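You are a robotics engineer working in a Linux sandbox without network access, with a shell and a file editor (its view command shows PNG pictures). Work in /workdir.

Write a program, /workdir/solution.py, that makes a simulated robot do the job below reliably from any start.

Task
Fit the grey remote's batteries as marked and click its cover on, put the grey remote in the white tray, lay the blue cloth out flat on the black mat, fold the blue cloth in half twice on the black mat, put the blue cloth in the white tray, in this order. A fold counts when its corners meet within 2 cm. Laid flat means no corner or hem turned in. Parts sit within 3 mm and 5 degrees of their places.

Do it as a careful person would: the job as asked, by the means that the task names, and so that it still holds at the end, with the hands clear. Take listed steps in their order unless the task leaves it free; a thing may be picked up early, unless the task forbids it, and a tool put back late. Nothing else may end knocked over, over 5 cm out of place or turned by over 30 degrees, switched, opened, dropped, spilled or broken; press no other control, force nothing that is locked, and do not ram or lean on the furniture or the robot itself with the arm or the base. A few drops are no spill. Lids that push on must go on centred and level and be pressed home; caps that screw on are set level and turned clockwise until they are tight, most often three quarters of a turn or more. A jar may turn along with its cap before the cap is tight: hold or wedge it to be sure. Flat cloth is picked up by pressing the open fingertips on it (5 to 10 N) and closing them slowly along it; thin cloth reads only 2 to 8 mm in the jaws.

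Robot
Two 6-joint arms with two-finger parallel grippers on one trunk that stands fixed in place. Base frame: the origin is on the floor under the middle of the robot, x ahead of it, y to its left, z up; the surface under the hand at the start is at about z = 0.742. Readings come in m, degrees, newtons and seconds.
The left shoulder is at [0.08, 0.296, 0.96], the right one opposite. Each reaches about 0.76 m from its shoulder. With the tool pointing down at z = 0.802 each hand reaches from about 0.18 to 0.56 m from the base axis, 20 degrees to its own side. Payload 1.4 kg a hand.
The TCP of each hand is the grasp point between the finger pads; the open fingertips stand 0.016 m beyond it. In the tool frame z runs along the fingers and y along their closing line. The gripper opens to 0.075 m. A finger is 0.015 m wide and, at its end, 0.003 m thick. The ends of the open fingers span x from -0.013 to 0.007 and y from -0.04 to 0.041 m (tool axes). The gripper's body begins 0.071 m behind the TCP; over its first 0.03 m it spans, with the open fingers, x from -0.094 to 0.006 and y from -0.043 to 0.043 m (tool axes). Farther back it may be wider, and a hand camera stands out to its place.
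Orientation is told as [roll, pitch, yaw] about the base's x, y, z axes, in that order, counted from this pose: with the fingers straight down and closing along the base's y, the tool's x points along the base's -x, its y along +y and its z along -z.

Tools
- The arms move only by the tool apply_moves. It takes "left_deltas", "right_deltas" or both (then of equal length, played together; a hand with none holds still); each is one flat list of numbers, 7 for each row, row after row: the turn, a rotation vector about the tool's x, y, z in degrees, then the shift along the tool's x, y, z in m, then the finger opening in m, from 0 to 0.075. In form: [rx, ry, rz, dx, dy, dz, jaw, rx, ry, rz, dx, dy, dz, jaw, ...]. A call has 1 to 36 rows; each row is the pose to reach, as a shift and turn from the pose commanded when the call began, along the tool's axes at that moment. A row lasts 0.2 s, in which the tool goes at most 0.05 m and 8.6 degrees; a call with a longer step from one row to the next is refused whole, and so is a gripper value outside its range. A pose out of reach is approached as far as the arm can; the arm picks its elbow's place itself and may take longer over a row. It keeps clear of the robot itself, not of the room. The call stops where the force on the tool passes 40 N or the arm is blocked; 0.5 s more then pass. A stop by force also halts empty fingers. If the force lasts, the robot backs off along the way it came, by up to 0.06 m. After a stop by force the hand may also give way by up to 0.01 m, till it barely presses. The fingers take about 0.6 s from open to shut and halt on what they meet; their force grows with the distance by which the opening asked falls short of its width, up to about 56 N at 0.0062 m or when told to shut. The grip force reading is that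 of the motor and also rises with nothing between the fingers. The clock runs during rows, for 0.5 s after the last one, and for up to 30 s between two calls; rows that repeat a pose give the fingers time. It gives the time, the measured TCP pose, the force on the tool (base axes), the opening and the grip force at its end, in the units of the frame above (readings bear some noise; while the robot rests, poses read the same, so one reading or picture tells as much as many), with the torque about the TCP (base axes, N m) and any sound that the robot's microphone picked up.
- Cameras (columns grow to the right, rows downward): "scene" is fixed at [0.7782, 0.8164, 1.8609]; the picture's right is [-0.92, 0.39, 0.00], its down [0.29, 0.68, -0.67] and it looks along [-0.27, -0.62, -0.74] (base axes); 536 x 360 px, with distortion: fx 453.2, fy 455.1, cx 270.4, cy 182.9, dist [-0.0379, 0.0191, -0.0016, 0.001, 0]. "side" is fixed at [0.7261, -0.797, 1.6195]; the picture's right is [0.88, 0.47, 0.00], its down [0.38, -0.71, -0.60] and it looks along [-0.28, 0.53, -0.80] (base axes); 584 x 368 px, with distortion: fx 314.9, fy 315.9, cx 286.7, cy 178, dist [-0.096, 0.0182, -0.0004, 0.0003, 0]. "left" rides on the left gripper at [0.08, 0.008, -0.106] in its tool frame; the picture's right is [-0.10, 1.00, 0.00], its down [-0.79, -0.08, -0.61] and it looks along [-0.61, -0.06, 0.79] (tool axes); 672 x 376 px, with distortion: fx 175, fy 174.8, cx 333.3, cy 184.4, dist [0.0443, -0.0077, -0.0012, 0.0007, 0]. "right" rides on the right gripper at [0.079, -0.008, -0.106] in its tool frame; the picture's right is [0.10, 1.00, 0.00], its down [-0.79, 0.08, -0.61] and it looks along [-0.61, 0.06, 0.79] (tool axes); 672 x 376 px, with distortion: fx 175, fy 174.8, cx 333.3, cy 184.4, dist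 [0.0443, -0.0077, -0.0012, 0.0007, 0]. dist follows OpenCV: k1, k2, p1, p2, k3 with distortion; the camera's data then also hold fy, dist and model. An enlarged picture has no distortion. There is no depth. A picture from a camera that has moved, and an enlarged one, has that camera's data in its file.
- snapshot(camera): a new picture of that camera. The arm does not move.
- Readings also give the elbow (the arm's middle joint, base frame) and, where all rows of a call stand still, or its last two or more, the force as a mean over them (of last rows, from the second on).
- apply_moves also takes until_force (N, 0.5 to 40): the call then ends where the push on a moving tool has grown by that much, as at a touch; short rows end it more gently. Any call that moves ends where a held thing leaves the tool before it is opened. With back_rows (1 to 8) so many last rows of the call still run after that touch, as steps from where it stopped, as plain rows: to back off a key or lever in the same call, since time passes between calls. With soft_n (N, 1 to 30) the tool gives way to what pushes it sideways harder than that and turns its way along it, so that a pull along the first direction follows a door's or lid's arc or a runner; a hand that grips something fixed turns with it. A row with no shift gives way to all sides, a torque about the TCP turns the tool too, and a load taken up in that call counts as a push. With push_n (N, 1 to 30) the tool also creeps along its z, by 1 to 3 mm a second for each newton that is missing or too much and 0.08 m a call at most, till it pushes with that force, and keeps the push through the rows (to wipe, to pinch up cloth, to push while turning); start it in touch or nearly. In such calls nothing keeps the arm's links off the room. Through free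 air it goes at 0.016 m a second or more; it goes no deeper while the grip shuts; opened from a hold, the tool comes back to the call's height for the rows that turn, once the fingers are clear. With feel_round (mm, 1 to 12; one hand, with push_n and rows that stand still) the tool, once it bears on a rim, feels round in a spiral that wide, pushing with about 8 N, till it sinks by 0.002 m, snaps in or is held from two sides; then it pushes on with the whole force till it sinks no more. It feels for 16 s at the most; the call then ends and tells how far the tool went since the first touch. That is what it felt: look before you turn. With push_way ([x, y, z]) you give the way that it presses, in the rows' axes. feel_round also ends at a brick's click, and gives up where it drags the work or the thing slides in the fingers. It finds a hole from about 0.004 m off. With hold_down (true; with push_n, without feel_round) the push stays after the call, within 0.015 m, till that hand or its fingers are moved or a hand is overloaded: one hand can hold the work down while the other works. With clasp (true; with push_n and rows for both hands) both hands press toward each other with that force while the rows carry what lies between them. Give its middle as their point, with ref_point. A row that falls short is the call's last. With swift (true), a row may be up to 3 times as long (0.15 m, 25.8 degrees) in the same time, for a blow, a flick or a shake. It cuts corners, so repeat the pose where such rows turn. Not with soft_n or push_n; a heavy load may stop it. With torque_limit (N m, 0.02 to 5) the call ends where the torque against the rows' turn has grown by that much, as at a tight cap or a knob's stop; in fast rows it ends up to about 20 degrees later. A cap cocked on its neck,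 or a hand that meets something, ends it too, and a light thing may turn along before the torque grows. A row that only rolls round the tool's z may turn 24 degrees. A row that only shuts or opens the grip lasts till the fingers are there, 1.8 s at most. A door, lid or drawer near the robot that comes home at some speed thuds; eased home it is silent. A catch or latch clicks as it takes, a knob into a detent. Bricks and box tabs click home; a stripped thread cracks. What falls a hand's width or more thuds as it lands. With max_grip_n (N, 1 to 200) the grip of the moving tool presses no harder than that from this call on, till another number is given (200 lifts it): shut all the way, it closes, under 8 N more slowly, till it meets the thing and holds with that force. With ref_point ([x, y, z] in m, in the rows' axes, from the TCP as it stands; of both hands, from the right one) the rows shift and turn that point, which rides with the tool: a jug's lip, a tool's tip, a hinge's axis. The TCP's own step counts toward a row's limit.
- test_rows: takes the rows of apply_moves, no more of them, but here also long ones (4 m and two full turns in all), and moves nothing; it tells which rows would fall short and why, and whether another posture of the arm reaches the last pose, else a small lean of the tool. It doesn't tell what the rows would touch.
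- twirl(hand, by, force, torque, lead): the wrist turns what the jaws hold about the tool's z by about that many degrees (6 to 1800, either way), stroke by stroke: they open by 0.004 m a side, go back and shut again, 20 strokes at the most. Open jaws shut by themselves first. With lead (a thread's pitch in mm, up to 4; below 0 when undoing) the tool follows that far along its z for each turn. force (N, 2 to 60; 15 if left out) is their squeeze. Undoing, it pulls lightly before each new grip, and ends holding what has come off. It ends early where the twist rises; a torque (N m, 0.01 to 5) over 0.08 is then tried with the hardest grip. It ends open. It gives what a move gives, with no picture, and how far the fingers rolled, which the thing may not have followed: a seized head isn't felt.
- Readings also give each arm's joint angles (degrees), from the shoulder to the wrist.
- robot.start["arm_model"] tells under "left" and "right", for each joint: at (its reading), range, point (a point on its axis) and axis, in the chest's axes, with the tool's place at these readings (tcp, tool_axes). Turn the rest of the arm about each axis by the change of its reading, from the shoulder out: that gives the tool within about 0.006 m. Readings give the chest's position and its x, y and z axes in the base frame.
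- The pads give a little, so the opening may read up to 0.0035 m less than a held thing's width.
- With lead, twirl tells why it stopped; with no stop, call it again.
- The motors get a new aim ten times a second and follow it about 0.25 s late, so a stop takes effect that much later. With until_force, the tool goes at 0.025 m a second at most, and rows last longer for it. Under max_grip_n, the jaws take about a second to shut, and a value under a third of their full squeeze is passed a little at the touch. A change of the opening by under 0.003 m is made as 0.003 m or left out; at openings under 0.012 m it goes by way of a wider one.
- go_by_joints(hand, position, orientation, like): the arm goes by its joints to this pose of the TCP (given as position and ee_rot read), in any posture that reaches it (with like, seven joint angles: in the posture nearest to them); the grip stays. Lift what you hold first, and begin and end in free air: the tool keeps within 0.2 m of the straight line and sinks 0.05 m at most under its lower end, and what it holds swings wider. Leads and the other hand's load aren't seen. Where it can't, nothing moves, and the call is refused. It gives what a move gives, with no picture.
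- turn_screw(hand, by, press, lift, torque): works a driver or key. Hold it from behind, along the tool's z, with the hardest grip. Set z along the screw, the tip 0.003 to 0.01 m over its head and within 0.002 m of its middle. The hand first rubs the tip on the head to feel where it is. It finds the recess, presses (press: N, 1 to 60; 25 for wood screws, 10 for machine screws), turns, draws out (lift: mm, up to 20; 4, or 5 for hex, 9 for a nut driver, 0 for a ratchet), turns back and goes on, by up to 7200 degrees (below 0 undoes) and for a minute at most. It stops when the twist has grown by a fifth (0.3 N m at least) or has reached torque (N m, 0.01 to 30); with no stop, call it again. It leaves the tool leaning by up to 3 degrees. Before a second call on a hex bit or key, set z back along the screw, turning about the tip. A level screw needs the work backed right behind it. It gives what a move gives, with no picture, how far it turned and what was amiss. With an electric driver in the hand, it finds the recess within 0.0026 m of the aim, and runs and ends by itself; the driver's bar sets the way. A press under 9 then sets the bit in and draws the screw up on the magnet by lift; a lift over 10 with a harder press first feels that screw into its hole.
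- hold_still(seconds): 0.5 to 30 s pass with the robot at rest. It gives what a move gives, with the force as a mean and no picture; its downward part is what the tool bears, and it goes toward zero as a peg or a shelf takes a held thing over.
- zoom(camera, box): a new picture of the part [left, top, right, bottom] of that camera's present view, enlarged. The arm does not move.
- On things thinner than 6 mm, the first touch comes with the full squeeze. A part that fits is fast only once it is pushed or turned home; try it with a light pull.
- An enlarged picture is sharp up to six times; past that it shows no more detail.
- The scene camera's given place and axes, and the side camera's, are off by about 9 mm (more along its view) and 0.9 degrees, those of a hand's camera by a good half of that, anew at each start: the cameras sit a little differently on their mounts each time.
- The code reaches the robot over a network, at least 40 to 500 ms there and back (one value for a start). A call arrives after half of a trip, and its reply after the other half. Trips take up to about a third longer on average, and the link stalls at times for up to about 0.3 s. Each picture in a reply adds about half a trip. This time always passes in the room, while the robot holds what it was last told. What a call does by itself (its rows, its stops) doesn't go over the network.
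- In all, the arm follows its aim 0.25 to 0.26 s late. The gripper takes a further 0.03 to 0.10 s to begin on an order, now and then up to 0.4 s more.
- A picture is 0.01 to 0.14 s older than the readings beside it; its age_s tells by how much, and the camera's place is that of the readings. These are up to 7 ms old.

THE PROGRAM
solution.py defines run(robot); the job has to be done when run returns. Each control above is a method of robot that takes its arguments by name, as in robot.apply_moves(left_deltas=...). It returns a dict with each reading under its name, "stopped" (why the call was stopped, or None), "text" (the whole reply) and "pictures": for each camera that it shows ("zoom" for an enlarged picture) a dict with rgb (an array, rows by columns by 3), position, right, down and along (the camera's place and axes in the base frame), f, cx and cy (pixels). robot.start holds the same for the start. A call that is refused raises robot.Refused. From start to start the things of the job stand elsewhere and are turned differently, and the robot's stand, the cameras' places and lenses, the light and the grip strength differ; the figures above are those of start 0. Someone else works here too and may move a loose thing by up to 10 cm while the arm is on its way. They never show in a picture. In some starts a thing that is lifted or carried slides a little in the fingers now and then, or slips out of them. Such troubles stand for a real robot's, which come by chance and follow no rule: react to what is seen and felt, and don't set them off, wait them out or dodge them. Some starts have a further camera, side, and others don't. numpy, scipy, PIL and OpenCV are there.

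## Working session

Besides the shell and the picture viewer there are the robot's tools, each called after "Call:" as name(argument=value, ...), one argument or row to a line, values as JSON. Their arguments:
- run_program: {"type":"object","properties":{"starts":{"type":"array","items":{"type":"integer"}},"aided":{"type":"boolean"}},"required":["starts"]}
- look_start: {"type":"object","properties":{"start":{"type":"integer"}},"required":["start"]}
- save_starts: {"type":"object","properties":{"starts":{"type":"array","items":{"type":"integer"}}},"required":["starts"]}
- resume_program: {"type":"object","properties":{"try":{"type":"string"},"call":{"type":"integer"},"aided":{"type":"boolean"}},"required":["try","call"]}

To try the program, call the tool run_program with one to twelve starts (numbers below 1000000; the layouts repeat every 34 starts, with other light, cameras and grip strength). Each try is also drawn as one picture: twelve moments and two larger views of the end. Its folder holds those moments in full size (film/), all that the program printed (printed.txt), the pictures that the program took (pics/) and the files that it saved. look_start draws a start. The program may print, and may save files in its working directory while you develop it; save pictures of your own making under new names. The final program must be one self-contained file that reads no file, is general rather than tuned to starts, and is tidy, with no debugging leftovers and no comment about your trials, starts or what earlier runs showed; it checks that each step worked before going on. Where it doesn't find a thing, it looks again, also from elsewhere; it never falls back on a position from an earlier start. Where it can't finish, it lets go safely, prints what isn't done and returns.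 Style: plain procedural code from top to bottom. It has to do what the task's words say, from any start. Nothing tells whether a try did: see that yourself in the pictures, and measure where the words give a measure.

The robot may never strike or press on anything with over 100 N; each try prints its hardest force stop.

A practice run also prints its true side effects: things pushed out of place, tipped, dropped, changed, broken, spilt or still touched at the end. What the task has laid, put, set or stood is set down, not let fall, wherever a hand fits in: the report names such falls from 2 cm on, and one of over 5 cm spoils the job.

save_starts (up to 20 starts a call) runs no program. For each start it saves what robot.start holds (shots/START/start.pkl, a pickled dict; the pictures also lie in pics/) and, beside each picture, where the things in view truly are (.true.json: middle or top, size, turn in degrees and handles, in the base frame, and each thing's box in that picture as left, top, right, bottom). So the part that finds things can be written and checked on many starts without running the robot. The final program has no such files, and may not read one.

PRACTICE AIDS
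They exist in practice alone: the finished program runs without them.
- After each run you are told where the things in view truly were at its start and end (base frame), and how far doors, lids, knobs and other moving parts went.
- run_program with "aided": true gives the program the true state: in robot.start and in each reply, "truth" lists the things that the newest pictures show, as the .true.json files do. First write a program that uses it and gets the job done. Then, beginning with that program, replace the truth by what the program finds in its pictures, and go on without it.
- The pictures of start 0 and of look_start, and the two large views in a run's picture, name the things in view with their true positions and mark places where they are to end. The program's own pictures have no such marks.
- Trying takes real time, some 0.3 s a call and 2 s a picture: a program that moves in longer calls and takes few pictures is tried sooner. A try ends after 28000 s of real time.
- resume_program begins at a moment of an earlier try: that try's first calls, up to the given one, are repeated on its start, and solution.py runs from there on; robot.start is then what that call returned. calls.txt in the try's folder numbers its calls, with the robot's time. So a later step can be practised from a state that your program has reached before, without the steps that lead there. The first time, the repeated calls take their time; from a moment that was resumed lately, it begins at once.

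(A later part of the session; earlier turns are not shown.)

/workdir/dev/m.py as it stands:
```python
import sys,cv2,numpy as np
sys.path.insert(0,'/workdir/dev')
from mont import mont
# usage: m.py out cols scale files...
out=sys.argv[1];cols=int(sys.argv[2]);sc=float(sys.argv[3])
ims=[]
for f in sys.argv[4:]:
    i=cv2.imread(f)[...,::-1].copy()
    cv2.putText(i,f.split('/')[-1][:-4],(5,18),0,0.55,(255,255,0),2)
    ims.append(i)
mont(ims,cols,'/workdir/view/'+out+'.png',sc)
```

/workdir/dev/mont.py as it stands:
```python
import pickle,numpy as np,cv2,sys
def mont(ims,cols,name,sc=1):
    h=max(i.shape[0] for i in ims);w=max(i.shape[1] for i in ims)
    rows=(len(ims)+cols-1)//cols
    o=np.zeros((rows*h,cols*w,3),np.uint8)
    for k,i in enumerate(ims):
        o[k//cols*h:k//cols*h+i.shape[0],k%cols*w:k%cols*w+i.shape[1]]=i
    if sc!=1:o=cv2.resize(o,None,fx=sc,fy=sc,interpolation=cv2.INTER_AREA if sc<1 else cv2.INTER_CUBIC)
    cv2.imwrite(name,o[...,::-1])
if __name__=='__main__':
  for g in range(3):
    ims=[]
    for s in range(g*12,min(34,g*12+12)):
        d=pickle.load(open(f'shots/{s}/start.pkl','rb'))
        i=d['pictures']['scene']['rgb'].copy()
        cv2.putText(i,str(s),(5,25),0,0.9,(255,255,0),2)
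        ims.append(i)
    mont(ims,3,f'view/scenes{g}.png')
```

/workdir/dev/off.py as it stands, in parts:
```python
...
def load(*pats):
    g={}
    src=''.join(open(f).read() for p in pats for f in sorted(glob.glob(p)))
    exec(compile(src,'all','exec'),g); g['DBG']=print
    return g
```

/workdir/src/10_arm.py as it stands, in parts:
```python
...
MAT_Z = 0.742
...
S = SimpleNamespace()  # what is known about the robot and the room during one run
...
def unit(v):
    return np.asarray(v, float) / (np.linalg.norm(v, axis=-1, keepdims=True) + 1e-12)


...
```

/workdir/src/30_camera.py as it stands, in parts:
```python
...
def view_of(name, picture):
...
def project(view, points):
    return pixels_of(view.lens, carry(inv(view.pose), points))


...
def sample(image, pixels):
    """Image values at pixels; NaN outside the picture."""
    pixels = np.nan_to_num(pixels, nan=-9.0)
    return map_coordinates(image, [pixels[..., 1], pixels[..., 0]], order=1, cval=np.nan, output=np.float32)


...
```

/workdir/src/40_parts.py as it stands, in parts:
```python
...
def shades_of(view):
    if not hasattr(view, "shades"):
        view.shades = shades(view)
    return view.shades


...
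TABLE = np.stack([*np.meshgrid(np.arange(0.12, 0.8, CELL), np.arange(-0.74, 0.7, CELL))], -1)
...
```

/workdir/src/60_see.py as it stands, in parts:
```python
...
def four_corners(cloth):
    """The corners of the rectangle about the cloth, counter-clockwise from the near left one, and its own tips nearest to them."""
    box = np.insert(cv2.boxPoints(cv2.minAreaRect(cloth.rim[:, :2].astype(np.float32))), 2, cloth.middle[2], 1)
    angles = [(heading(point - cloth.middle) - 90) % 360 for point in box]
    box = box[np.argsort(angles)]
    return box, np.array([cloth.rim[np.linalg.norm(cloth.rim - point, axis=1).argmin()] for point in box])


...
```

```bash
cd /workdir; cat > dev/t5.py <<'E'
import sys,glob,pickle
exec(''.join(open(f).read() for f in sorted(glob.glob('/workdir/src/[1-8]*.py'))))
exec(open('/workdir/dev/dbg.py').read())
def flatness(cloth):
    box,tips=four_corners(cloth)
    lines=[];devs=[]
    for a,b in zip(box,np.roll(box,-1,0)):
        u=unit(b-a);n=np.cross(Z,u);s=(cloth.rim-a)@u/np.linalg.norm(b-a);d=(cloth.rim-a)@n
        m=(s>.12)&(s<.88)&(d<.04)
        if m.sum()<20: return None
        k=np.polyfit(s[m],d[m],1);lines.append((a+k[1]*n,b+(k[0]+k[1])*n));devs.append(np.abs(d[m]-np.polyval(k,s[m])).max())
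    ideal=[]
    for (a,b),(c,d) in zip(np.roll(lines,1,0),lines):
        t=np.linalg.lstsq(np.column_stack([b-a,c-d]),c-a,rcond=None)[0];ideal.append(a+t[0]*(b-a))
    ideal=np.array(ideal);mid=ideal.mean(0)
    miss=[((p-mid)@unit(p-mid)-((cloth.rim-mid)@unit(p-mid)).max()) for p in ideal]
    return ideal,np.array(miss),np.array(devs)
ims=[]
for f in sorted(glob.glob('/workdir/runs/%s_start*/s*.sv'%sys.argv[1])):
    cloth,tcs,t,mat,views=pickle.load(open(f,'rb'))
    if not cloth or cloth.area<.88: continue
    r=flatness(cloth)
    if r is None: continue
    ideal,miss,devs=r;mid=ideal.mean(0)
    tcs=np.array([tcs[np.linalg.norm(tcs-p,axis=1).argmin()] for p in ideal])
    tm=[(p-c)@unit(p-mid) for p,c in zip(ideal,tcs)]
    i=lambda v:' '.join('%3d'%round(x*1000) for x in v)
    print(f.split('start')[1][:-3].ljust(8),'%.2f %.2f'%(cloth.area,t[0]['lies_open']),'sides',i(np.linalg.norm(ideal-np.roll(ideal,1,0),axis=1)),'dev',i(devs),'miss',i(miss),'| true',i(tm),'h',i(tcs[:,2]-.742),'top',round(t[0]['top_z']*1000-742))
E
OMP_NUM_THREADS=1 python3 dev/t5.py 086
```

```text
0/s005   0.91 0.88 sides 318 298 281 284 dev   3  16  11   2 miss  11  -7  15  10 | true  12 -13  16   9 h   1   9  16   1 top 26
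0/s006   1.00 0.96 sides 300 312 314 305 dev   2   3   2   7 miss  12   5   5   3 | true  12   1   3   2 h   1   3  14   1 top 15
0/s007   0.96 0.92 sides 311 279 298 327 dev   3  10   3   2 miss   9 -13  15   8 | true   9 -20  13   8 h   1   9  13   2 top 31
0/s008   0.97 0.94 sides 313 284 305 328 dev  18   9   8   2 miss  17   8  18   6 | true  13   4  18  15 h   1   1   4   1 top 42
0/s010   0.98 0.94 sides 310 309 301 309 dev   3   3  12   5 miss   5  15   5  12 | true   4  11   7  13 h   1  15  10   1 top 15
12/s005  0.93 0.90 sides 295 287 304 307 dev   5  10   5   5 miss   7   5  24  -6 | true   3   2  25  -8 h   1  14  27   5 top 28
12/s006  0.95 0.92 sides 297 285 305 319 dev   7  13   2   4 miss   0   7  24   4 | true  -2   4  27   2 h   3  16  27   6 top 27
12/s007  0.88 0.86 sides 301 288 278 299 dev   5  11  10   7 miss  13  -1  16  18 | true  26  -6  17  14 h   1  21  29   9 top 29
12/s008  0.96 0.94 sides 288 313 308 306 dev   2   2  10   2 miss  11  15  15  -3 | true   8   9  10  -6 h   1  18  24  14 top 24
12/s009  0.98 0.94 sides 314 299 301 314 dev   4  12   5   3 miss  15   5  24   8 | true  12   4  21   5 h   1  18  26  10 top 26
12/s010  0.88 0.86 sides 295 273 275 316 dev   8  14   8   2 miss   7   4   9  -1 | true   5   8   7  -7 h   1  13   1  15 top 31
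14/s005  0.93 0.90 sides 294 311 277 313 dev   5   5   5   7 miss  10   3   0  12 | true  10   0   0  12 h   1   1   1   1 top 23
14/s006  0.96 0.92 sides 293 315 285 314 dev   8   2   2   2 miss   6  -1   4   5 | true   7  -4   1   5 h   1   7   1   1 top 22
14/s007  0.98 0.95 sides 299 315 298 314 dev   8   2   8   5 miss  20  11  -2   4 | true  20   8  -3   4 h   1  13   4   1 top 17
14/s008  1.03 0.98 sides 306 317 318 316 dev   8   2   2   2 miss  11   7   2   3 | true  11   4   0   4 h   1  11   3   1 top 16
14/s009  1.00 0.97 sides 303 316 306 313 dev   2   2   8   3 miss   6   4   8   7 | true   5   2   7  10 h   1  10   5   1 top 18
14/s010  1.01 0.96 sides 293 319 315 316 dev   8   2   3   3 miss   3  10   6   4 | true   1   6   5   4 h   1  13   1   1 top 17
14/s011  0.97 0.93 sides 289 318 302 313 dev   5   1  12   2 miss   7   8  11  10 | true   6   4  10   9 h   1  14   2   1 top 16
14/s012  1.03 0.99 sides 300 318 321 316 dev   4   2   4   2 miss   7   7   5   4 | true   5   5   3   5 h   2   9   1   1 top 16
18/s005  0.93 0.92 sides 288 315 311 282 dev   2   2  24  16 miss  10   1   4  18 | true   1  -2  -2  43 h  -1   2  14   1 top 22
18/s006  0.97 0.95 sides 285 319 326 294 dev   3   2   8  16 miss   5   3   8  12 | true  -1   1   5  11 h  10   3   7   5 top 29
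18/s007  0.96 0.93 sides 296 319 315 283 dev   2   2   9  13 miss   6   6  -1  17 | true   2   3  -3  17 h   2   2   6   1 top 28
18/s008  1.00 0.98 sides 293 314 320 310 dev   5   2   8   7 miss  -1   4   5  15 | true  -3   1   2  16 h   3   1   9   1 top 20
18/s023  0.99 0.96 sides 297 313 314 303 dev   6   2   4   3 miss   3   5  -2  16 | true   2   2  -5  16 h   6   3   6   1 top 15
18/s024  1.00 0.97 sides 292 312 323 312 dev   6   2   6   2 miss  -4  13   4  13 | true  -6   5   2  13 h   4   8   4   1 top 16
18/s025  1.00 0.96 sides 313 314 302 307 dev   2   2   2   3 miss   2   7   3  15 | true   1   0  -1  15 h   6   7  16   1 top 18
18/s026  0.97 0.94 sides 295 313 296 314 dev   4   2   5   3 miss   4   9   8  10 | true   2   2   3  10 h   1   5  12   1 top 18
22/s005  0.90 0.87 sides 277 296 303 304 dev   7   2   5  13 miss  20  14   5  16 | true  15  18   5  25 h   4  16  16   1 top 30
22/s006  0.90 0.88 sides 251 311 335 293 dev  12   1  13  20 miss  15  15  16  18 | true   8  12  14  12 h  12  11   9  28 top 35
22/s007  0.96 0.93 sides 287 298 319 310 dev   8   2   2   5 miss   2  11  10   3 | true  -1  10   9   7 h   1  12  13   1 top 21
22/s008  1.00 0.96 sides 305 305 316 306 dev   4   1   7   8 miss  -2   5   9   3 | true  -5   3   9   4 h   2  14   9   5 top 16
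23/s005  0.91 0.87 sides 305 309 294 273 dev   5  14  13  10 miss  10   7  19   8 | true   9   6  18  35 h   1   9   1   1 top 24
23/s006  0.94 0.91 sides 302 305 291 300 dev  11   4   5  11 miss   0  -6   9   9 | true  -1 -10   6   8 h   3  11   1   7 top 26
23/s007  1.02 0.97 sides 308 315 313 313 dev   1   2   5   2 miss   0   6  15   5 | true  -1   4  13   3 h   6  10   1  10 top 15
23/s008  1.03 0.99 sides 313 313 314 317 dev   2   1   3   1 miss   6  10   8   6 | true   2   6   7   4 h  10  13   1   8 top 13
23/s009  0.96 0.92 sides 292 317 310 295 dev   2   2   4   4 miss   3  12  15  -3 | true   2   8  16  -4 h   3  11   1   6 top 21
23/s010  0.99 0.95 sides 295 310 304 316 dev   9   2   3   2 miss   3   0  15   7 | true  -4  -3  14   6 h  18  11   1  10 top 18
23/s011  0.99 0.95 sides 306 313 296 319 dev  10   2   2   9 miss  12   8  11   7 | true  11   5  10   7 h   1  15   1   7 top 22
23/s014  0.94 0.91 sides 325 325 271 286 dev   5  12   9   6 miss  17  15   9   4 | true  13  11  33   4 h  12   1  20   2 top 28
3/s013   1.00 0.97 sides 312 310 310 312 dev   4   4   4   3 miss  15   5  13   3 | true  30   2  13   3 h   1   1   6   3 top 13
3/s014   0.96 0.93 sides 296 315 296 309 dev   4   2   3   4 miss   4  10  11   4 | true   9   9  11   3 h   1   1  10   5 top 19
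4/s006   0.91 0.87 sides 278 304 286 311 dev   6   2   7   8 miss  12   7   6   7 | true  13   4  12  16 h  15   2  22   4 top 25
4/s007   0.95 0.92 sides 292 312 280 319 dev  24   5   2   2 miss  -2  -6  13   6 | true  -2  -9  14   3 h   9   2  12   1 top 26
4/s008   0.89 0.85 sides 294 277 288 317 dev  15   2   5  15 miss  -4  -2  10  23 | true  -6  -4  18  36 h  16   6  17   1 top 28
4/s011   0.98 0.94 sides 310 299 302 315 dev  16   3   4  10 miss   5   4  14   8 | true   5   0  20   8 h  12   3  24   1 top 24
9/s006   0.96 0.92 sides 293 308 320 292 dev   6   2  10  22 miss   9  14   6  16 | true  11  11   5  15 h   1  10  10  17 top 20
9/s007   0.96 0.92 sides 292 306 321 292 dev   6   2  11  26 miss   6  13   7  16 | true  10  11   6  15 h   1  10  10  17 top 20
9/s008   0.98 0.95 sides 315 312 294 312 dev   5   5   1   9 miss  15  12   3  23 | true   6   9   1  37 h   6   9   1  10 top 17
9/s009   0.95 0.93 sides 301 299 290 316 dev   4   8   2  23 miss  -1  14   6  20 | true  -5  12   5  33 h   2   2   4   9 top 25
9/s010   0.98 0.96 sides 290 306 311 314 dev   4   1   2  23 miss  -7  12   4  19 | true -12   6   3  31 h   3   9   5  11 top 17
9/s012   0.97 0.94 sides 308 311 301 303 dev   8   6   8  15 miss  18  17   9  16 | true  19  16   7  26 h   1   1   7  22 top 22
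9/s013   0.98 0.95 sides 302 310 306 305 dev   6   7   2  27 miss   7  19   6  13 | true   7  18   3  22 h   1   1   7  18 top 18
9/s014   0.94 0.91 sides 271 308 316 303 dev   3   5  11  27 miss   3  11  17   8 | true   1   8  18  12 h   5   1   1   8 top 21
```

```bash
cd /workdir; cat > dev/sv.py <<'E'
import sys,pickle,glob
exec(''.join(open(f).read() for f in sorted(glob.glob('/workdir/src/[1-3]*.py'))))
# sv.py cols file... : zoomed rectified views of each survey by the two hand cameras (own half each)
tiles=[]
for f in sys.argv[2:]:
    cloth,tcs,t,mat,views=pickle.load(open(f,'rb'))
    m=cloth.middle;c=.0009;st=np.arange(.185,-.185,-c);g=np.stack(np.broadcast_arrays(m[0]+st[:,None],m[1]+st[None],MAT_Z+.002),-1)
    v=[w for w in views if w.name==('side' if any(w.name=='side' for w in views) and 0 else 'scene')][0]
    im=np.nan_to_num(np.stack([sample(v.rgb[...,k].astype(np.float32),project(v,g)) for k in(2,1,0)],-1)).astype(np.uint8).copy()
    cv2.putText(im,f.split('start')[1][:-3],(5,15),0,.5,(255,255,255),1);tiles.append(im)
n=int(sys.argv[1]);tiles+=[tiles[0]*0]*(-len(tiles)%n)
cv2.imwrite('/workdir/view/a.png',np.vstack([np.hstack(tiles[k:k+n]) for k in range(0,len(tiles),n)]))
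E
R=runs/086_start; python3 dev/sv.py 4 ${R}0/s006.sv ${R}0/s010.sv ${R}12/s009.sv ${R}14/s008.sv ${R}14/s009.sv ${R}14/s012.sv ${R}18/s025.sv ${R}22/s008.sv ${R}23/s007.sv ${R}23/s008.sv ${R}3/s013.sv ${R}9/s010.sv
```

```text
(no output)
```

View /workdir/view/a.png

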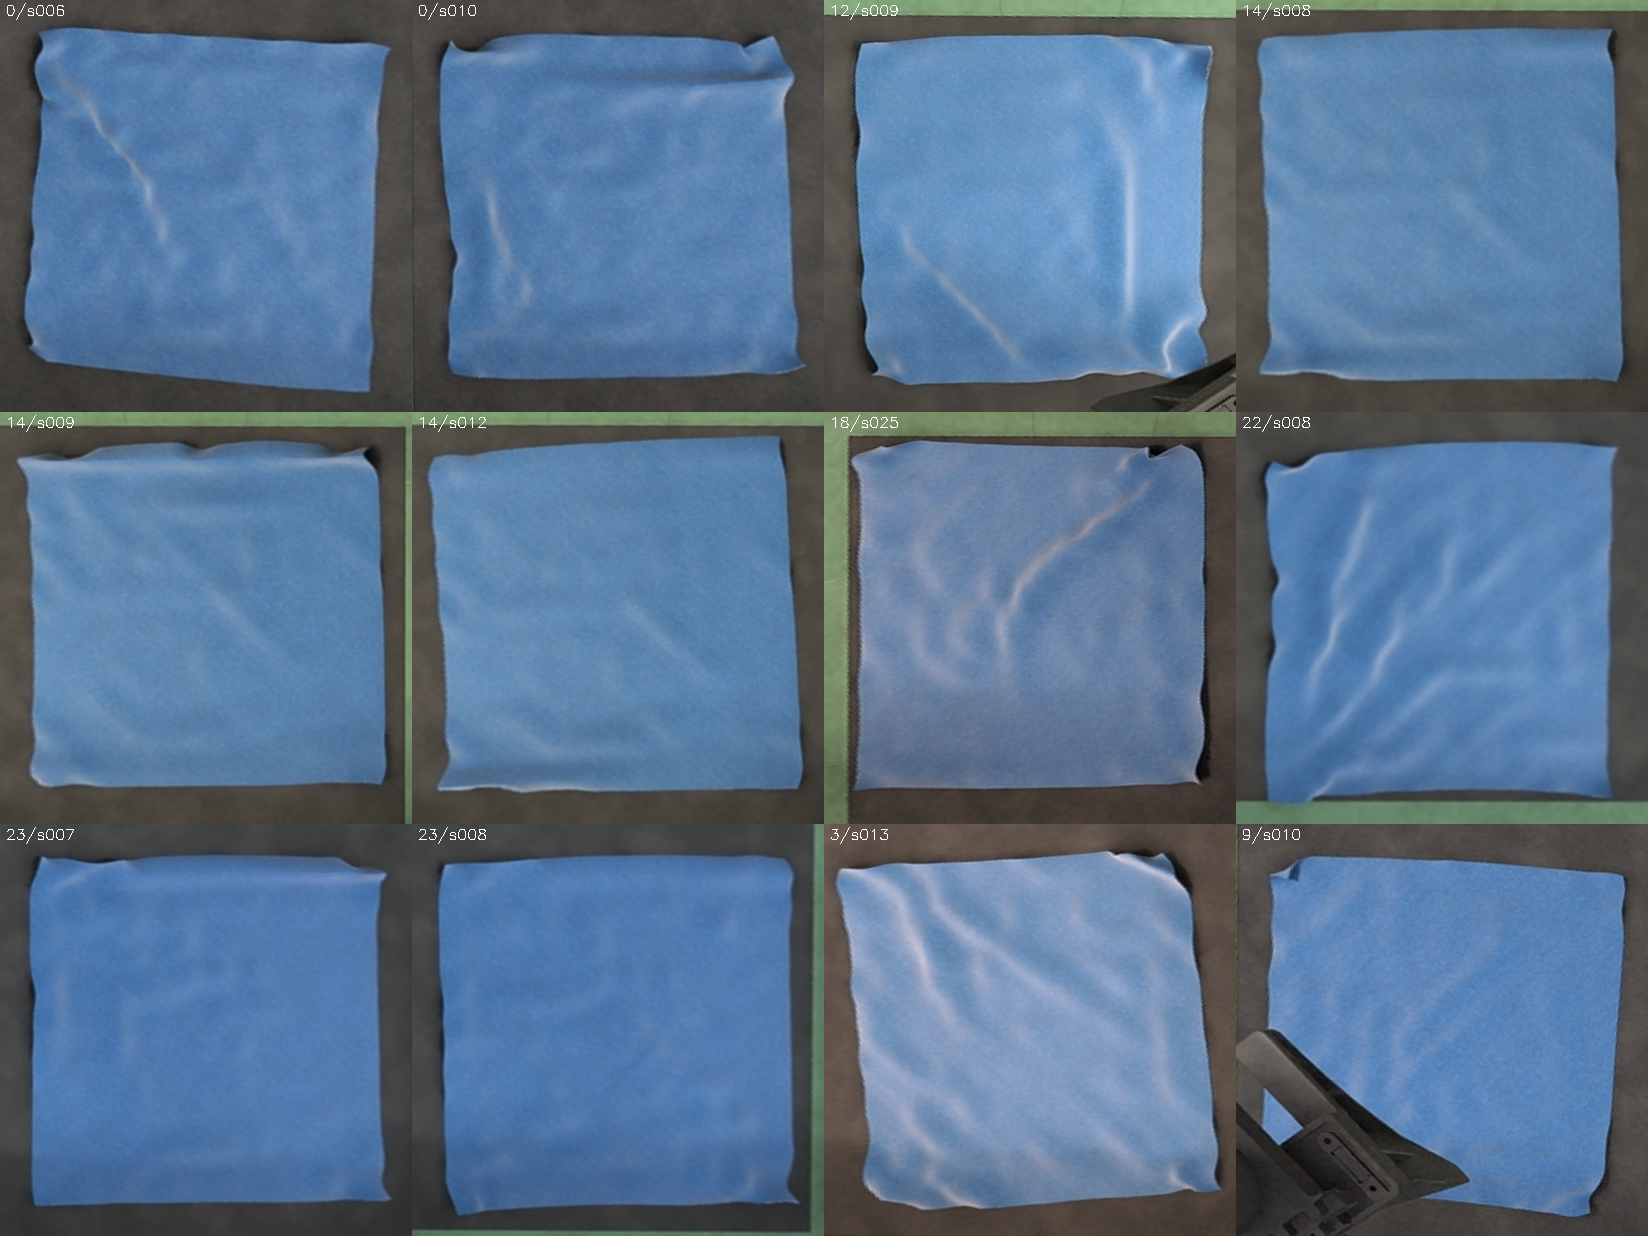

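```bash
cd /workdir; for s in 0 9; do echo == $s; grep -n -B4 -A1 -E "MISHAP|force" runs/086_start$s/log.txt | sed -E 's/np.float(32|64)//g; s/ +/ /g' | cut -c1-230 | head -70; done
```

```text
== 0
85-[ 407| 433] SURVEY 3 area 0.19 [(0, 86, 3), (1, 167, 12), (2, 112, 2), (3, 104, 4), (4, 70, 3), (5, 115, 8), (6, 146, 5), (7, 88, 3), (8, 151, 8), (9, 72, 6)]
86-[ 407| 434] now [[449, 40, 1], [376, -38, 1], [551, -86, 9], [451, 41, 9]] open 0.22 top 77 d [8, 107, 109, 162, 162, 182]
87-[ 407| 435] pair 2.06 left [(4, -117), (7, 63)] stalls 0
88-[ 429| 479] nip left 0.04 gap 0.0051 in 1 up -0
89:[ 437| 501] MISHAP the cloth is not where it was
90-[ 445| 512] SURVEY 4 area 0.25 [(0, 94, 5), (1, 127, 3), (2, 69, 7), (3, 102, 5), (4, 100, 4), (5, 136, 3), (6, 103, 3)]
--
144-[ 889|1208] pair 1.04 left [(3, -108), (7, 72)] stalls 0
145-[ 910|1236] nip left 0.04 gap 0.0024 in -1 up -3
146-[ 929|1279] nip right 0.04 gap 0.0024 in -5 up 0
147-[ 931|1288] >> 552 blocked
148:[ 932|1288] MISHAP an arm was stopped while it led the cloth
149-[ 942|1301] SURVEY 12 area 0.34 [(0, 57, 10), (1, 140, 2), (2, 165, 17), (3, 101, 5), (4, 132, 5), (5, 150, 1), (6, 114, 1)]
150-[ 942|1302] now [[521, 110, 13], [459, -32, 6], [525, -241, 10], [500, -135, 13]] open 0.37 top 40 d [109, 111, 156, 219, 246, 351]
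151-[ 942|1302] pair 1.98 left [(3, -111), (6, 69)] stalls 1
152-[ 963|1329] nip left 0.04 gap 0.0027 in 2 up -4
153-[ 982|1368] nip right 0.04 gap 0.0021 in -7 up 0
154:[ 984|1375] >> 587 stopped in row 4 (right hand): the force on the tool passed its limit at 47 N (the readings are from after the stop); the commanded pose is now the measured one
155:[ 985|1375] MISHAP an arm was stopped while it led the cloth
156-[ 985|1379] >> 588 blocked
--
165-[ 1077|1511] nip right 0.04 gap 0.0039 in -4 up 2
166-[ 1083|1529] span 0.209
167-[ 1083|1529] toward 1
168-[ 1083|1535] >> 646 blocked
169:[ 1086|1535] MISHAP an arm was stopped while it led the cloth
170-[ 1095|1552] Traceback (most recent call last):
== 9
5-[ 83| 76] fit remote [0.72, 0.7]
6-[ 86| 79] again [ 0.7 -1.9 -0.9] 0.61
7-[ 88| 80] at grasp left p [0.3958 0.0423 0.7629] err [ 0.5 0.3 -0.9] [ 0. -0.2 -0.1] F [0.0, 0.6, 1.1] gap 0.0639 0.1 q [ 38. 50. 81. 44. 88. -23.]
8-[ 91| 86] >> 54 left tool
9:[ 96| 86] MISHAP the left hand was stopped on its way
10-[ 106| 100] search remote [ 0.374 -0.072 0.74 ] -135 0.97
--
16-[ 127| 127] fit battery [0.99, 0.5]
17-[ 130| 130] again [-0.1 0.2 0.6] 0.99
18-[ 132| 132] at grasp left p [0.3482 0.1939 0.7667] err [0. 0.2 0.7] [ 0. 0.1 -0. ] F [0.1, 0.7, 2.4] gap 0.0264 0.1 q [ 25. 28. 121. 28. 88. -58.]
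19-[ 138| 142] over remote [1.4 0.4 1.5] 0.67 held [-2.2 0.9 12.7] 0.27
20:[ 138| 142] MISHAP the battery or the remote is not where it should be
21-[ 152| 158] search remote [ 0.374 -0.07 0.74 ] -135 1.02
--
117-[ 631| 899] SURVEY 6 area 0.96 [(0, 94, 2), (1, 135, 1), (2, 133, 1), (3, 180, 471), (4, 127, 1), (5, 75, 5), (6, 97, 2), (7, 98, 5)]
118-[ 631| 899] now [[333, -18, 1], [318, -311, 10], [622, -315, 10], [598, -24, 17]] open 0.92 top 20 d [266, 292, 293, 304, 401, 414]
119-[ 631| 899] rect [285. 270. 293. 301.] fill 1.12 box [18. 13. 9. 34.]
120-[ 631| 899] pair 2.15 left [(5, -115), (7, 65)] stalls 0
121:[ 638| 903] MISHAP the cloth has moved
122-[ 645| 909] SURVEY 7 area 0.96 [(0, 98, 1), (1, 135, 1), (2, 132, 1), (3, 179, 247), (4, 120, 1), (5, 55, 1), (6, 97, 2), (7, 101, 4)]
--
134-[ 725|1031] nip left 0.04 gap 0.0022 in -3 up -4
135-[ 743|1069] nip right 0.04 gap 0.0019 in -0 up -1
136-[ 750|1084] span 0.256
137-[ 750|1084] toward 1
138:[ 752|1103] >> 495 stopped in row 30 (right hand): the force on the tool passed its limit at 40 N (the readings are from after the stop); the commanded pose is now the measured one
139:[ 759|1103] MISHAP an arm was stopped while it led the cloth
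140-[ 769|1115] SURVEY 9 area 0.95 [(0, 86, 4), (1, 141, 3), (2, 124, 1), (3, 140, 3), (4, 104, 3), (5, 97, 6), (6, 124, 8), (7, 166, 8)]
--
144-[ 788|1137] nip left 0.04 gap 0.0022 in -7 up -4
145-[ 806|1173] nip right 0.04 gap 0.0019 in 2 up -1
146-[ 813|1188] span 0.259
147-[ 813|1188] toward 1
148:[ 816|1211] >> 534 stopped in row 31 (right hand): the force on the tool passed its limit at 40 N (the readings are from after the stop); the commanded pose is now the measured one
149:[ 823|1211] MISHAP an arm was stopped while it led the cloth
150-[ 832|1224] SURVEY 10 area 0.98 [(0, 90, 2), (1, 147, 4), (2, 125, 5), (3, 137, 0), (4, 97, 5), (5, 90, 4), (6, 108, 2), (7, 163, 1)]
```

```bash
cd /workdir; sed -E 's/np.float(32|64)//g; s/ +/ /g' runs/086_start15/log.txt | cut -c1-200 | head -60; cat runs/086_start15/printed.txt | tail -30 | cut -c1-300
```

```text
[ 36| 34] calib right 8 [-0.03 0.22 0.25 0.15 0.07 1. -1.46 2.03 -3.77 -0.03 -1.08 -0.2 -8.76 0.46 7.26 -0.08 -0.3 0.02] [2.2 1. 1.3 2.2 0.7 2.2 1.1 1.7]
[ 72| 61] calib left 6 [ 0.01 0.36 0.33 -1.01 -1.59 2.69 -1.33 7.38 -2.64 0.25 -0.94 -0.03 8.83 0.95 -14.39 -0.3 0. -0.05] [2.5 1. 1.2 2.5 1.2 1.2]
[ 76| 64] STATE cal call 37
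[ 84| 77] search remote [0.496 0.146 0.74 ] 95 1.06
[ 90| 82] fit remote [0.05, 0.05]
[ 96| 91] search remote [0.55 0.138 0.74 ] 100 1.02
[ 106| 98] fit remote [0.54, 0.69]
[ 109| 101] again [ 2. -0.5 0.1] 0.73
[ 111| 103] at grasp left p [0.5523 0.1333 0.7615] err [ 0.8 -0.2 -0.7] [-0.1 -0. 0.3] F [0.2, -0.4, 1.4] gap 0.0641 0.0 q [ 15. 66. 52. 63. 91. 109.]
[ 127| 126] slid [1.3 0.1 0.5]
[ 129| 129] put down left p [ 0.4168 -0.0543 0.7622] err [-1.5 1.7 2.3] [0.4 0.4 0. ] F [0.8, -0.9, 5.5] gap 0.0473 43.4 q [ 50. 68. 46. 66. 91. -88.]
[ 138| 139] fit remote [0.56, 0.65]
[ 138| 139] marks {1: (-0.44864696), -1: (-0.3844747)}
[ 147| 147] search battery [0.48 0.258 0.747] 30 0.54
[ 153| 151] fit battery [0.95, 0.68]
[ 156| 154] again [ 1. 0.4 -0.4] 0.98
[ 158| 155] at grasp left p [0.4798 0.2675 0.7595] err [ 0.4 0.7 -1.6] [-0.1 0.2 0.4] F [0.8, 1.2, 2.1] gap 0.0263 0.1 q [ 2. 62. 63. 62. 89. 19.]
[ 166| 165] over remote [-1.3 -0.4 -0.3] 0.64 held [-1.1 0.2 10.2] 0.87
[ 172| 171] dipped [-4. -0.1 7.4] [-4.4, 5.3, 0.5]
[ 174| 173] slid [ 0.6 3.1 14.6] [2.4, -2.2, -1.3]
[ 176| 175] level [3.1 1.8 9.5] [-1.3, -0.5, 3.7]
[ 177| 177] down [4. 1.7 8.3] [-0.5, 2.7, 6.4]
[ 181| 180] pressed 8 [4.2 1.7 4.9] [-1.5, 2.8, 0.4]
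[ 185| 183] fit remote [0.49, 0.73]
[ 185| 183] fitted battery [ 1.5 -0.7 1.3] [1.6 2.3 2.3] 0.55 False
[ 185| 184] TRUE [('red', [-167.0, -160.0, 5.0], 20, 73), ('red', [42.0, 9.0, 19.0], -178, 98), ('bat', [-52.0, -138.0, 4.0], -66, 0)]
[ 196| 190] thumb left p [ 0.3851 -0.0991 0.7801] err [ 0.1 -0.7 4.2] [ 0. -0.2 0.1] F [0.1, 0.4, 4.5] gap 0.0067 0.2 q [46. 69. 40. 70. 91. 88.]
[ 196| 191] >> 113 heard: snap
[ 197| 191] pressing left p [ 0.3828 -0.0967 0.7679] err [ -2.3 2.4 -12.2] [ 0.7 0.7 -0. ] F [-2.2, 2.7, 19.7] gap 0.0067 1.5 q [46. 70. 41. 70. 91. 88.]
[ 202| 196] fit remote [0.47, 0.71]
[ 202| 196] fitted battery [-0.4 -0.1 -0.9] [0.4 0.1 1. ] 0.7 True
[ 202| 197] TRUE [('red', [-167.0, -160.0, 5.0], 20, 73), ('red', [42.0, 8.0, 12.0], -179, 95), ('bat', [-52.0, -138.0, 4.0], -66, 0)]
[ 210| 206] search battery [ 0.618 -0.614 0.747] 160 0.19
[ 210| 207] search battery [ 0.446 -0.562 0.747] 170 0.21
[ 219| 217] search battery [0.42 0.172 0.747] -120 0.21
[ 219| 217] search battery [0.42 0.172 0.747] -120 0.26
[ 225| 224] search battery [0.42 0.172 0.747] -110 0.18
[ 225| 224] search battery [0.644 0.162 0.747] -10 0.16
[ 232| 232] search battery [0.42 0.172 0.747] -120 0.18
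[ 232| 233] search battery [ 0.442 -0.564 0.747] 90 0.21
[ 242| 243] search battery [0.632 0.182 0.747] 90 0.18
[ 242| 244] search battery [ 0.44 -0.564 0.747] 90 0.23
[ 242| 244] MISHAP the battery was not found
[ 249| 251] search battery [ 0.442 -0.592 0.747] 150 0.19
[ 249| 251] search battery [ 0.438 -0.558 0.747] 170 0.21
[ 258| 259] search battery [ 0.442 -0.592 0.747] 150 0.21
[ 258| 260] search battery [0.42 0.172 0.747] -120 0.26
[ 264| 267] search battery [0.65 0.164 0.747] 0 0.19
[ 264| 268] search battery [0.644 0.164 0.747] 0 0.17
[ 272| 275] search battery [0.65 0.164 0.747] 0 0.19
[ 272| 276] search battery [0.42 0.172 0.747] -120 0.22
[ 282| 285] search battery [0.65 0.164 0.747] 0 0.19
[ 282| 286] search battery [ 0.428 -0.558 0.747] 90 0.23
[ 282| 286] MISHAP the battery was not found
[ 289| 292] search battery [ 0.446 -0.594 0.747] 150 0.19
[ 289| 293] search battery [ 0.44 -0.564 0.747] 90 0.22
[ 298| 303] search battery [0.42 0.17 0.747] -120 0.21
[ 298| 304] search battery [0.42 0.172 0.747] -120 0.26
[ 304| 311] search battery [0.65 0.164 0.747] 0 0.18
[ 304| 312] search battery [0.644 0.164 0.747] 0 0.17
the battery was not found; trying again
the battery was not found; trying again
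the battery was not found; trying again
the battery was not found; trying again
the battery was not found; trying again
```

```bash
cd /workdir; ls runs/086_start15 | tr '\n' ' '; ls runs/086_start15/pics | sed -n '30,60p' | tr '\n' ' '; grep -E "^(11[5-9]|12[0-9])" runs/086_start15/calls.txt | cut -c1-100;  sed -n 130,131p runs/086_start9/log.txt | cut -c1-200; grep -E "^ *(49[3-5])" runs/086_start9/calls.txt | cut -c1-300
```

```text
cal.pkl calls.txt f01.png f01.view f02.png f02.view f03.png f03.view f04.png f04.view f05.png f05.view f06.png f06.view f07.png f07.view f08.png f08.view f09.png f09.view f10.png f10.view f11.png f11.view f12.png f12.view film film.png log.txt pics printed.txt solution.py 030_left.png 032_left.json 032_left.png 035_left.json 035_left.png 037_left.json 037_left.png 040_left.json 040_left.png 042_left.json 042_left.png 045_left.json 045_left.png 047_zoom.json 047_zoom.png 048_zoom.json 048_zoom.png 049_left.json 049_left.png 051_right.json 051_right.png 055_zoom.json 055_zoom.png 056_zoom.json 056_zoom.png 057_left.json 057_left.png 058_right.json 058_right.png 061_zoom.json 061_zoom.png 115 200.2 s apply_moves
116 201.7 s apply_moves
117 201.9 s zoom
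118 202.3 s snapshot
119 203.7 s apply_moves
120 204.6 s apply_moves
121 210.5 s apply_moves
122 210.7 s zoom
123 210.9 s zoom
124 211.2 s snapshot
125 211.5 s snapshot
126 218.8 s apply_moves
127 219.0 s zoom
128 219.3 s zoom
129 219.5 s snapshot
[  706|1009] SURVEY 8 area 0.98 [(0, 96, 4), (1, 139, 1), (2, 122, 1), (3, 169, 34), (4, 179, 15), (5, 120, 1), (6, 102, 4)]
[  706|1010]   now [[338, -22, 6], [356, -327, 9], [640, -314, 1], [619, -27, 10]] open 0.95 top 17 d [281, 285, 287, 305, 398, 419]
493 749.8 s apply_moves
494 752.1 s apply_moves
495 758.8 s apply_moves
```

```bash
cd /workdir; ls runs/086_start15/pics | grep png | awk -F_ '$1>=118 && $1<=160' | tr '\n' ' '; P=runs/086_start15/pics; python3 dev/m.py a 3 0.8 $(ls $P/*.png | awk -F/ '{split($NF,a,"_"); if (a[1]+0>=150 && a[1]+0<=166) print}' | head -9)
```

```text
127_zoom.png 128_scene.png 141_zoom.png 142_scene.png 146_zoom.png 147_zoom.png 148_left.png 149_right.png 152_zoom.png 153_zoom.png 154_left.png 155_right.png 157_zoom.png 158_zoom.png 159_left.png 160_right.png 
```

View /workdir/view/a.png

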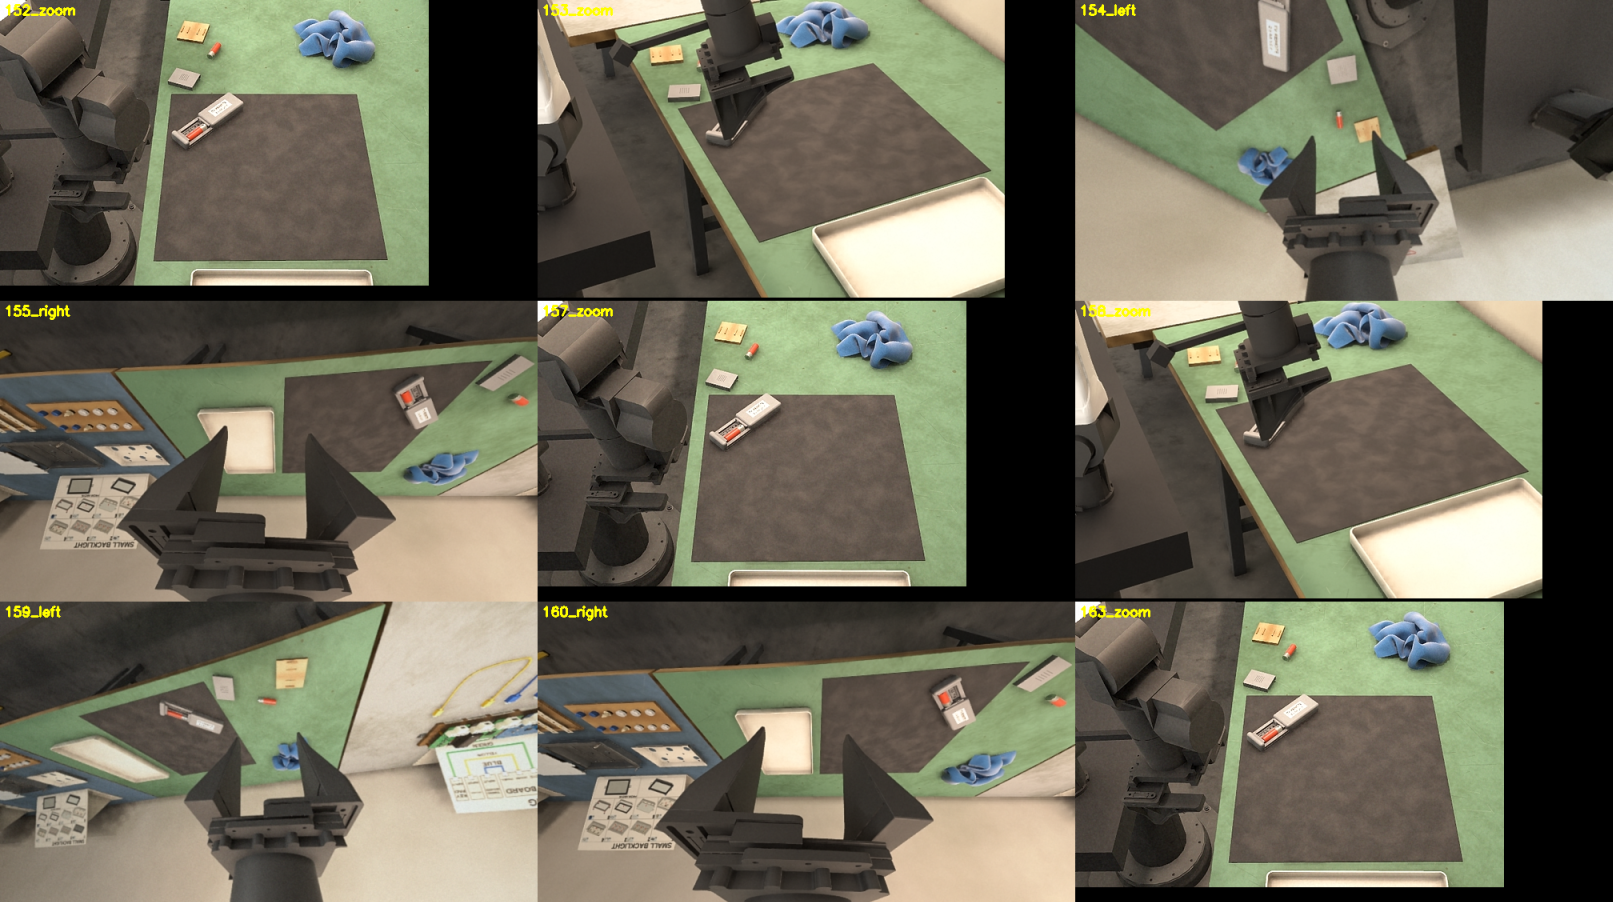

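```bash
cd /workdir; cat > dev/t6.py <<'E'
import sys,glob,pickle,json
exec(''.join(open(f).read() for f in sorted(glob.glob('/workdir/src/[1-8]*.py'))))
exec(open('/workdir/dev/dbg.py').read())
R='/workdir/runs/086_start15/'
S.__dict__.update(pickle.load(open(R+'cal.pkl','rb')))
def load(f,name):
    j=json.load(open(R+'pics/'+f+'.json'));j['rgb']=cv2.imread(R+'pics/'+f+'.png')[...,::-1]
    return view_of(name,j)
print(S.tint,list(S.fixed))
for names in ((('157_zoom','scene'),('158_zoom','side'),('159_left','left'),('160_right','right')),):
    load('159_left','left');load('160_right','right')
    views=[load(*n) for n in names]
    tiles=[]
    for v in views:
        g=np.dstack([TABLE,np.full(TABLE.shape[:2],.749)])[425:485,120:180]
        px=project(v,g);im=np.nan_to_num(np.stack([sample(v.rgb[...,k].astype(np.float32),px) for k in(2,1,0)],-1)).astype(np.uint8)
        red=sample(shades_of(v).red,px);print(v.name,np.nanmax(red) if np.isfinite(red).any() else None)
        tiles.append(cv2.resize(np.vstack([im,np.dstack([np.uint8(np.clip(np.nan_to_num(red)*600,0,255))]*3)]),None,fx=4,fy=4))
    cv2.imwrite('/workdir/view/a.png',np.hstack(tiles))
E
OMP_NUM_THREADS=1 python3 dev/t6.py
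```

```text
{'scene': array([1.1297, 1.0008, 0.8695], dtype=float32), 'right': array([1.14  , 0.9884, 0.8716], dtype=float32), 'left': array([1.1084, 0.9958, 0.8958], dtype=float32), 'side': array([1.1404, 1.0085, 0.8511], dtype=float32)} ['scene', 'side']
scene 0.27864918
side -0.06691938
left 0.2784787
right 0.26277113
```

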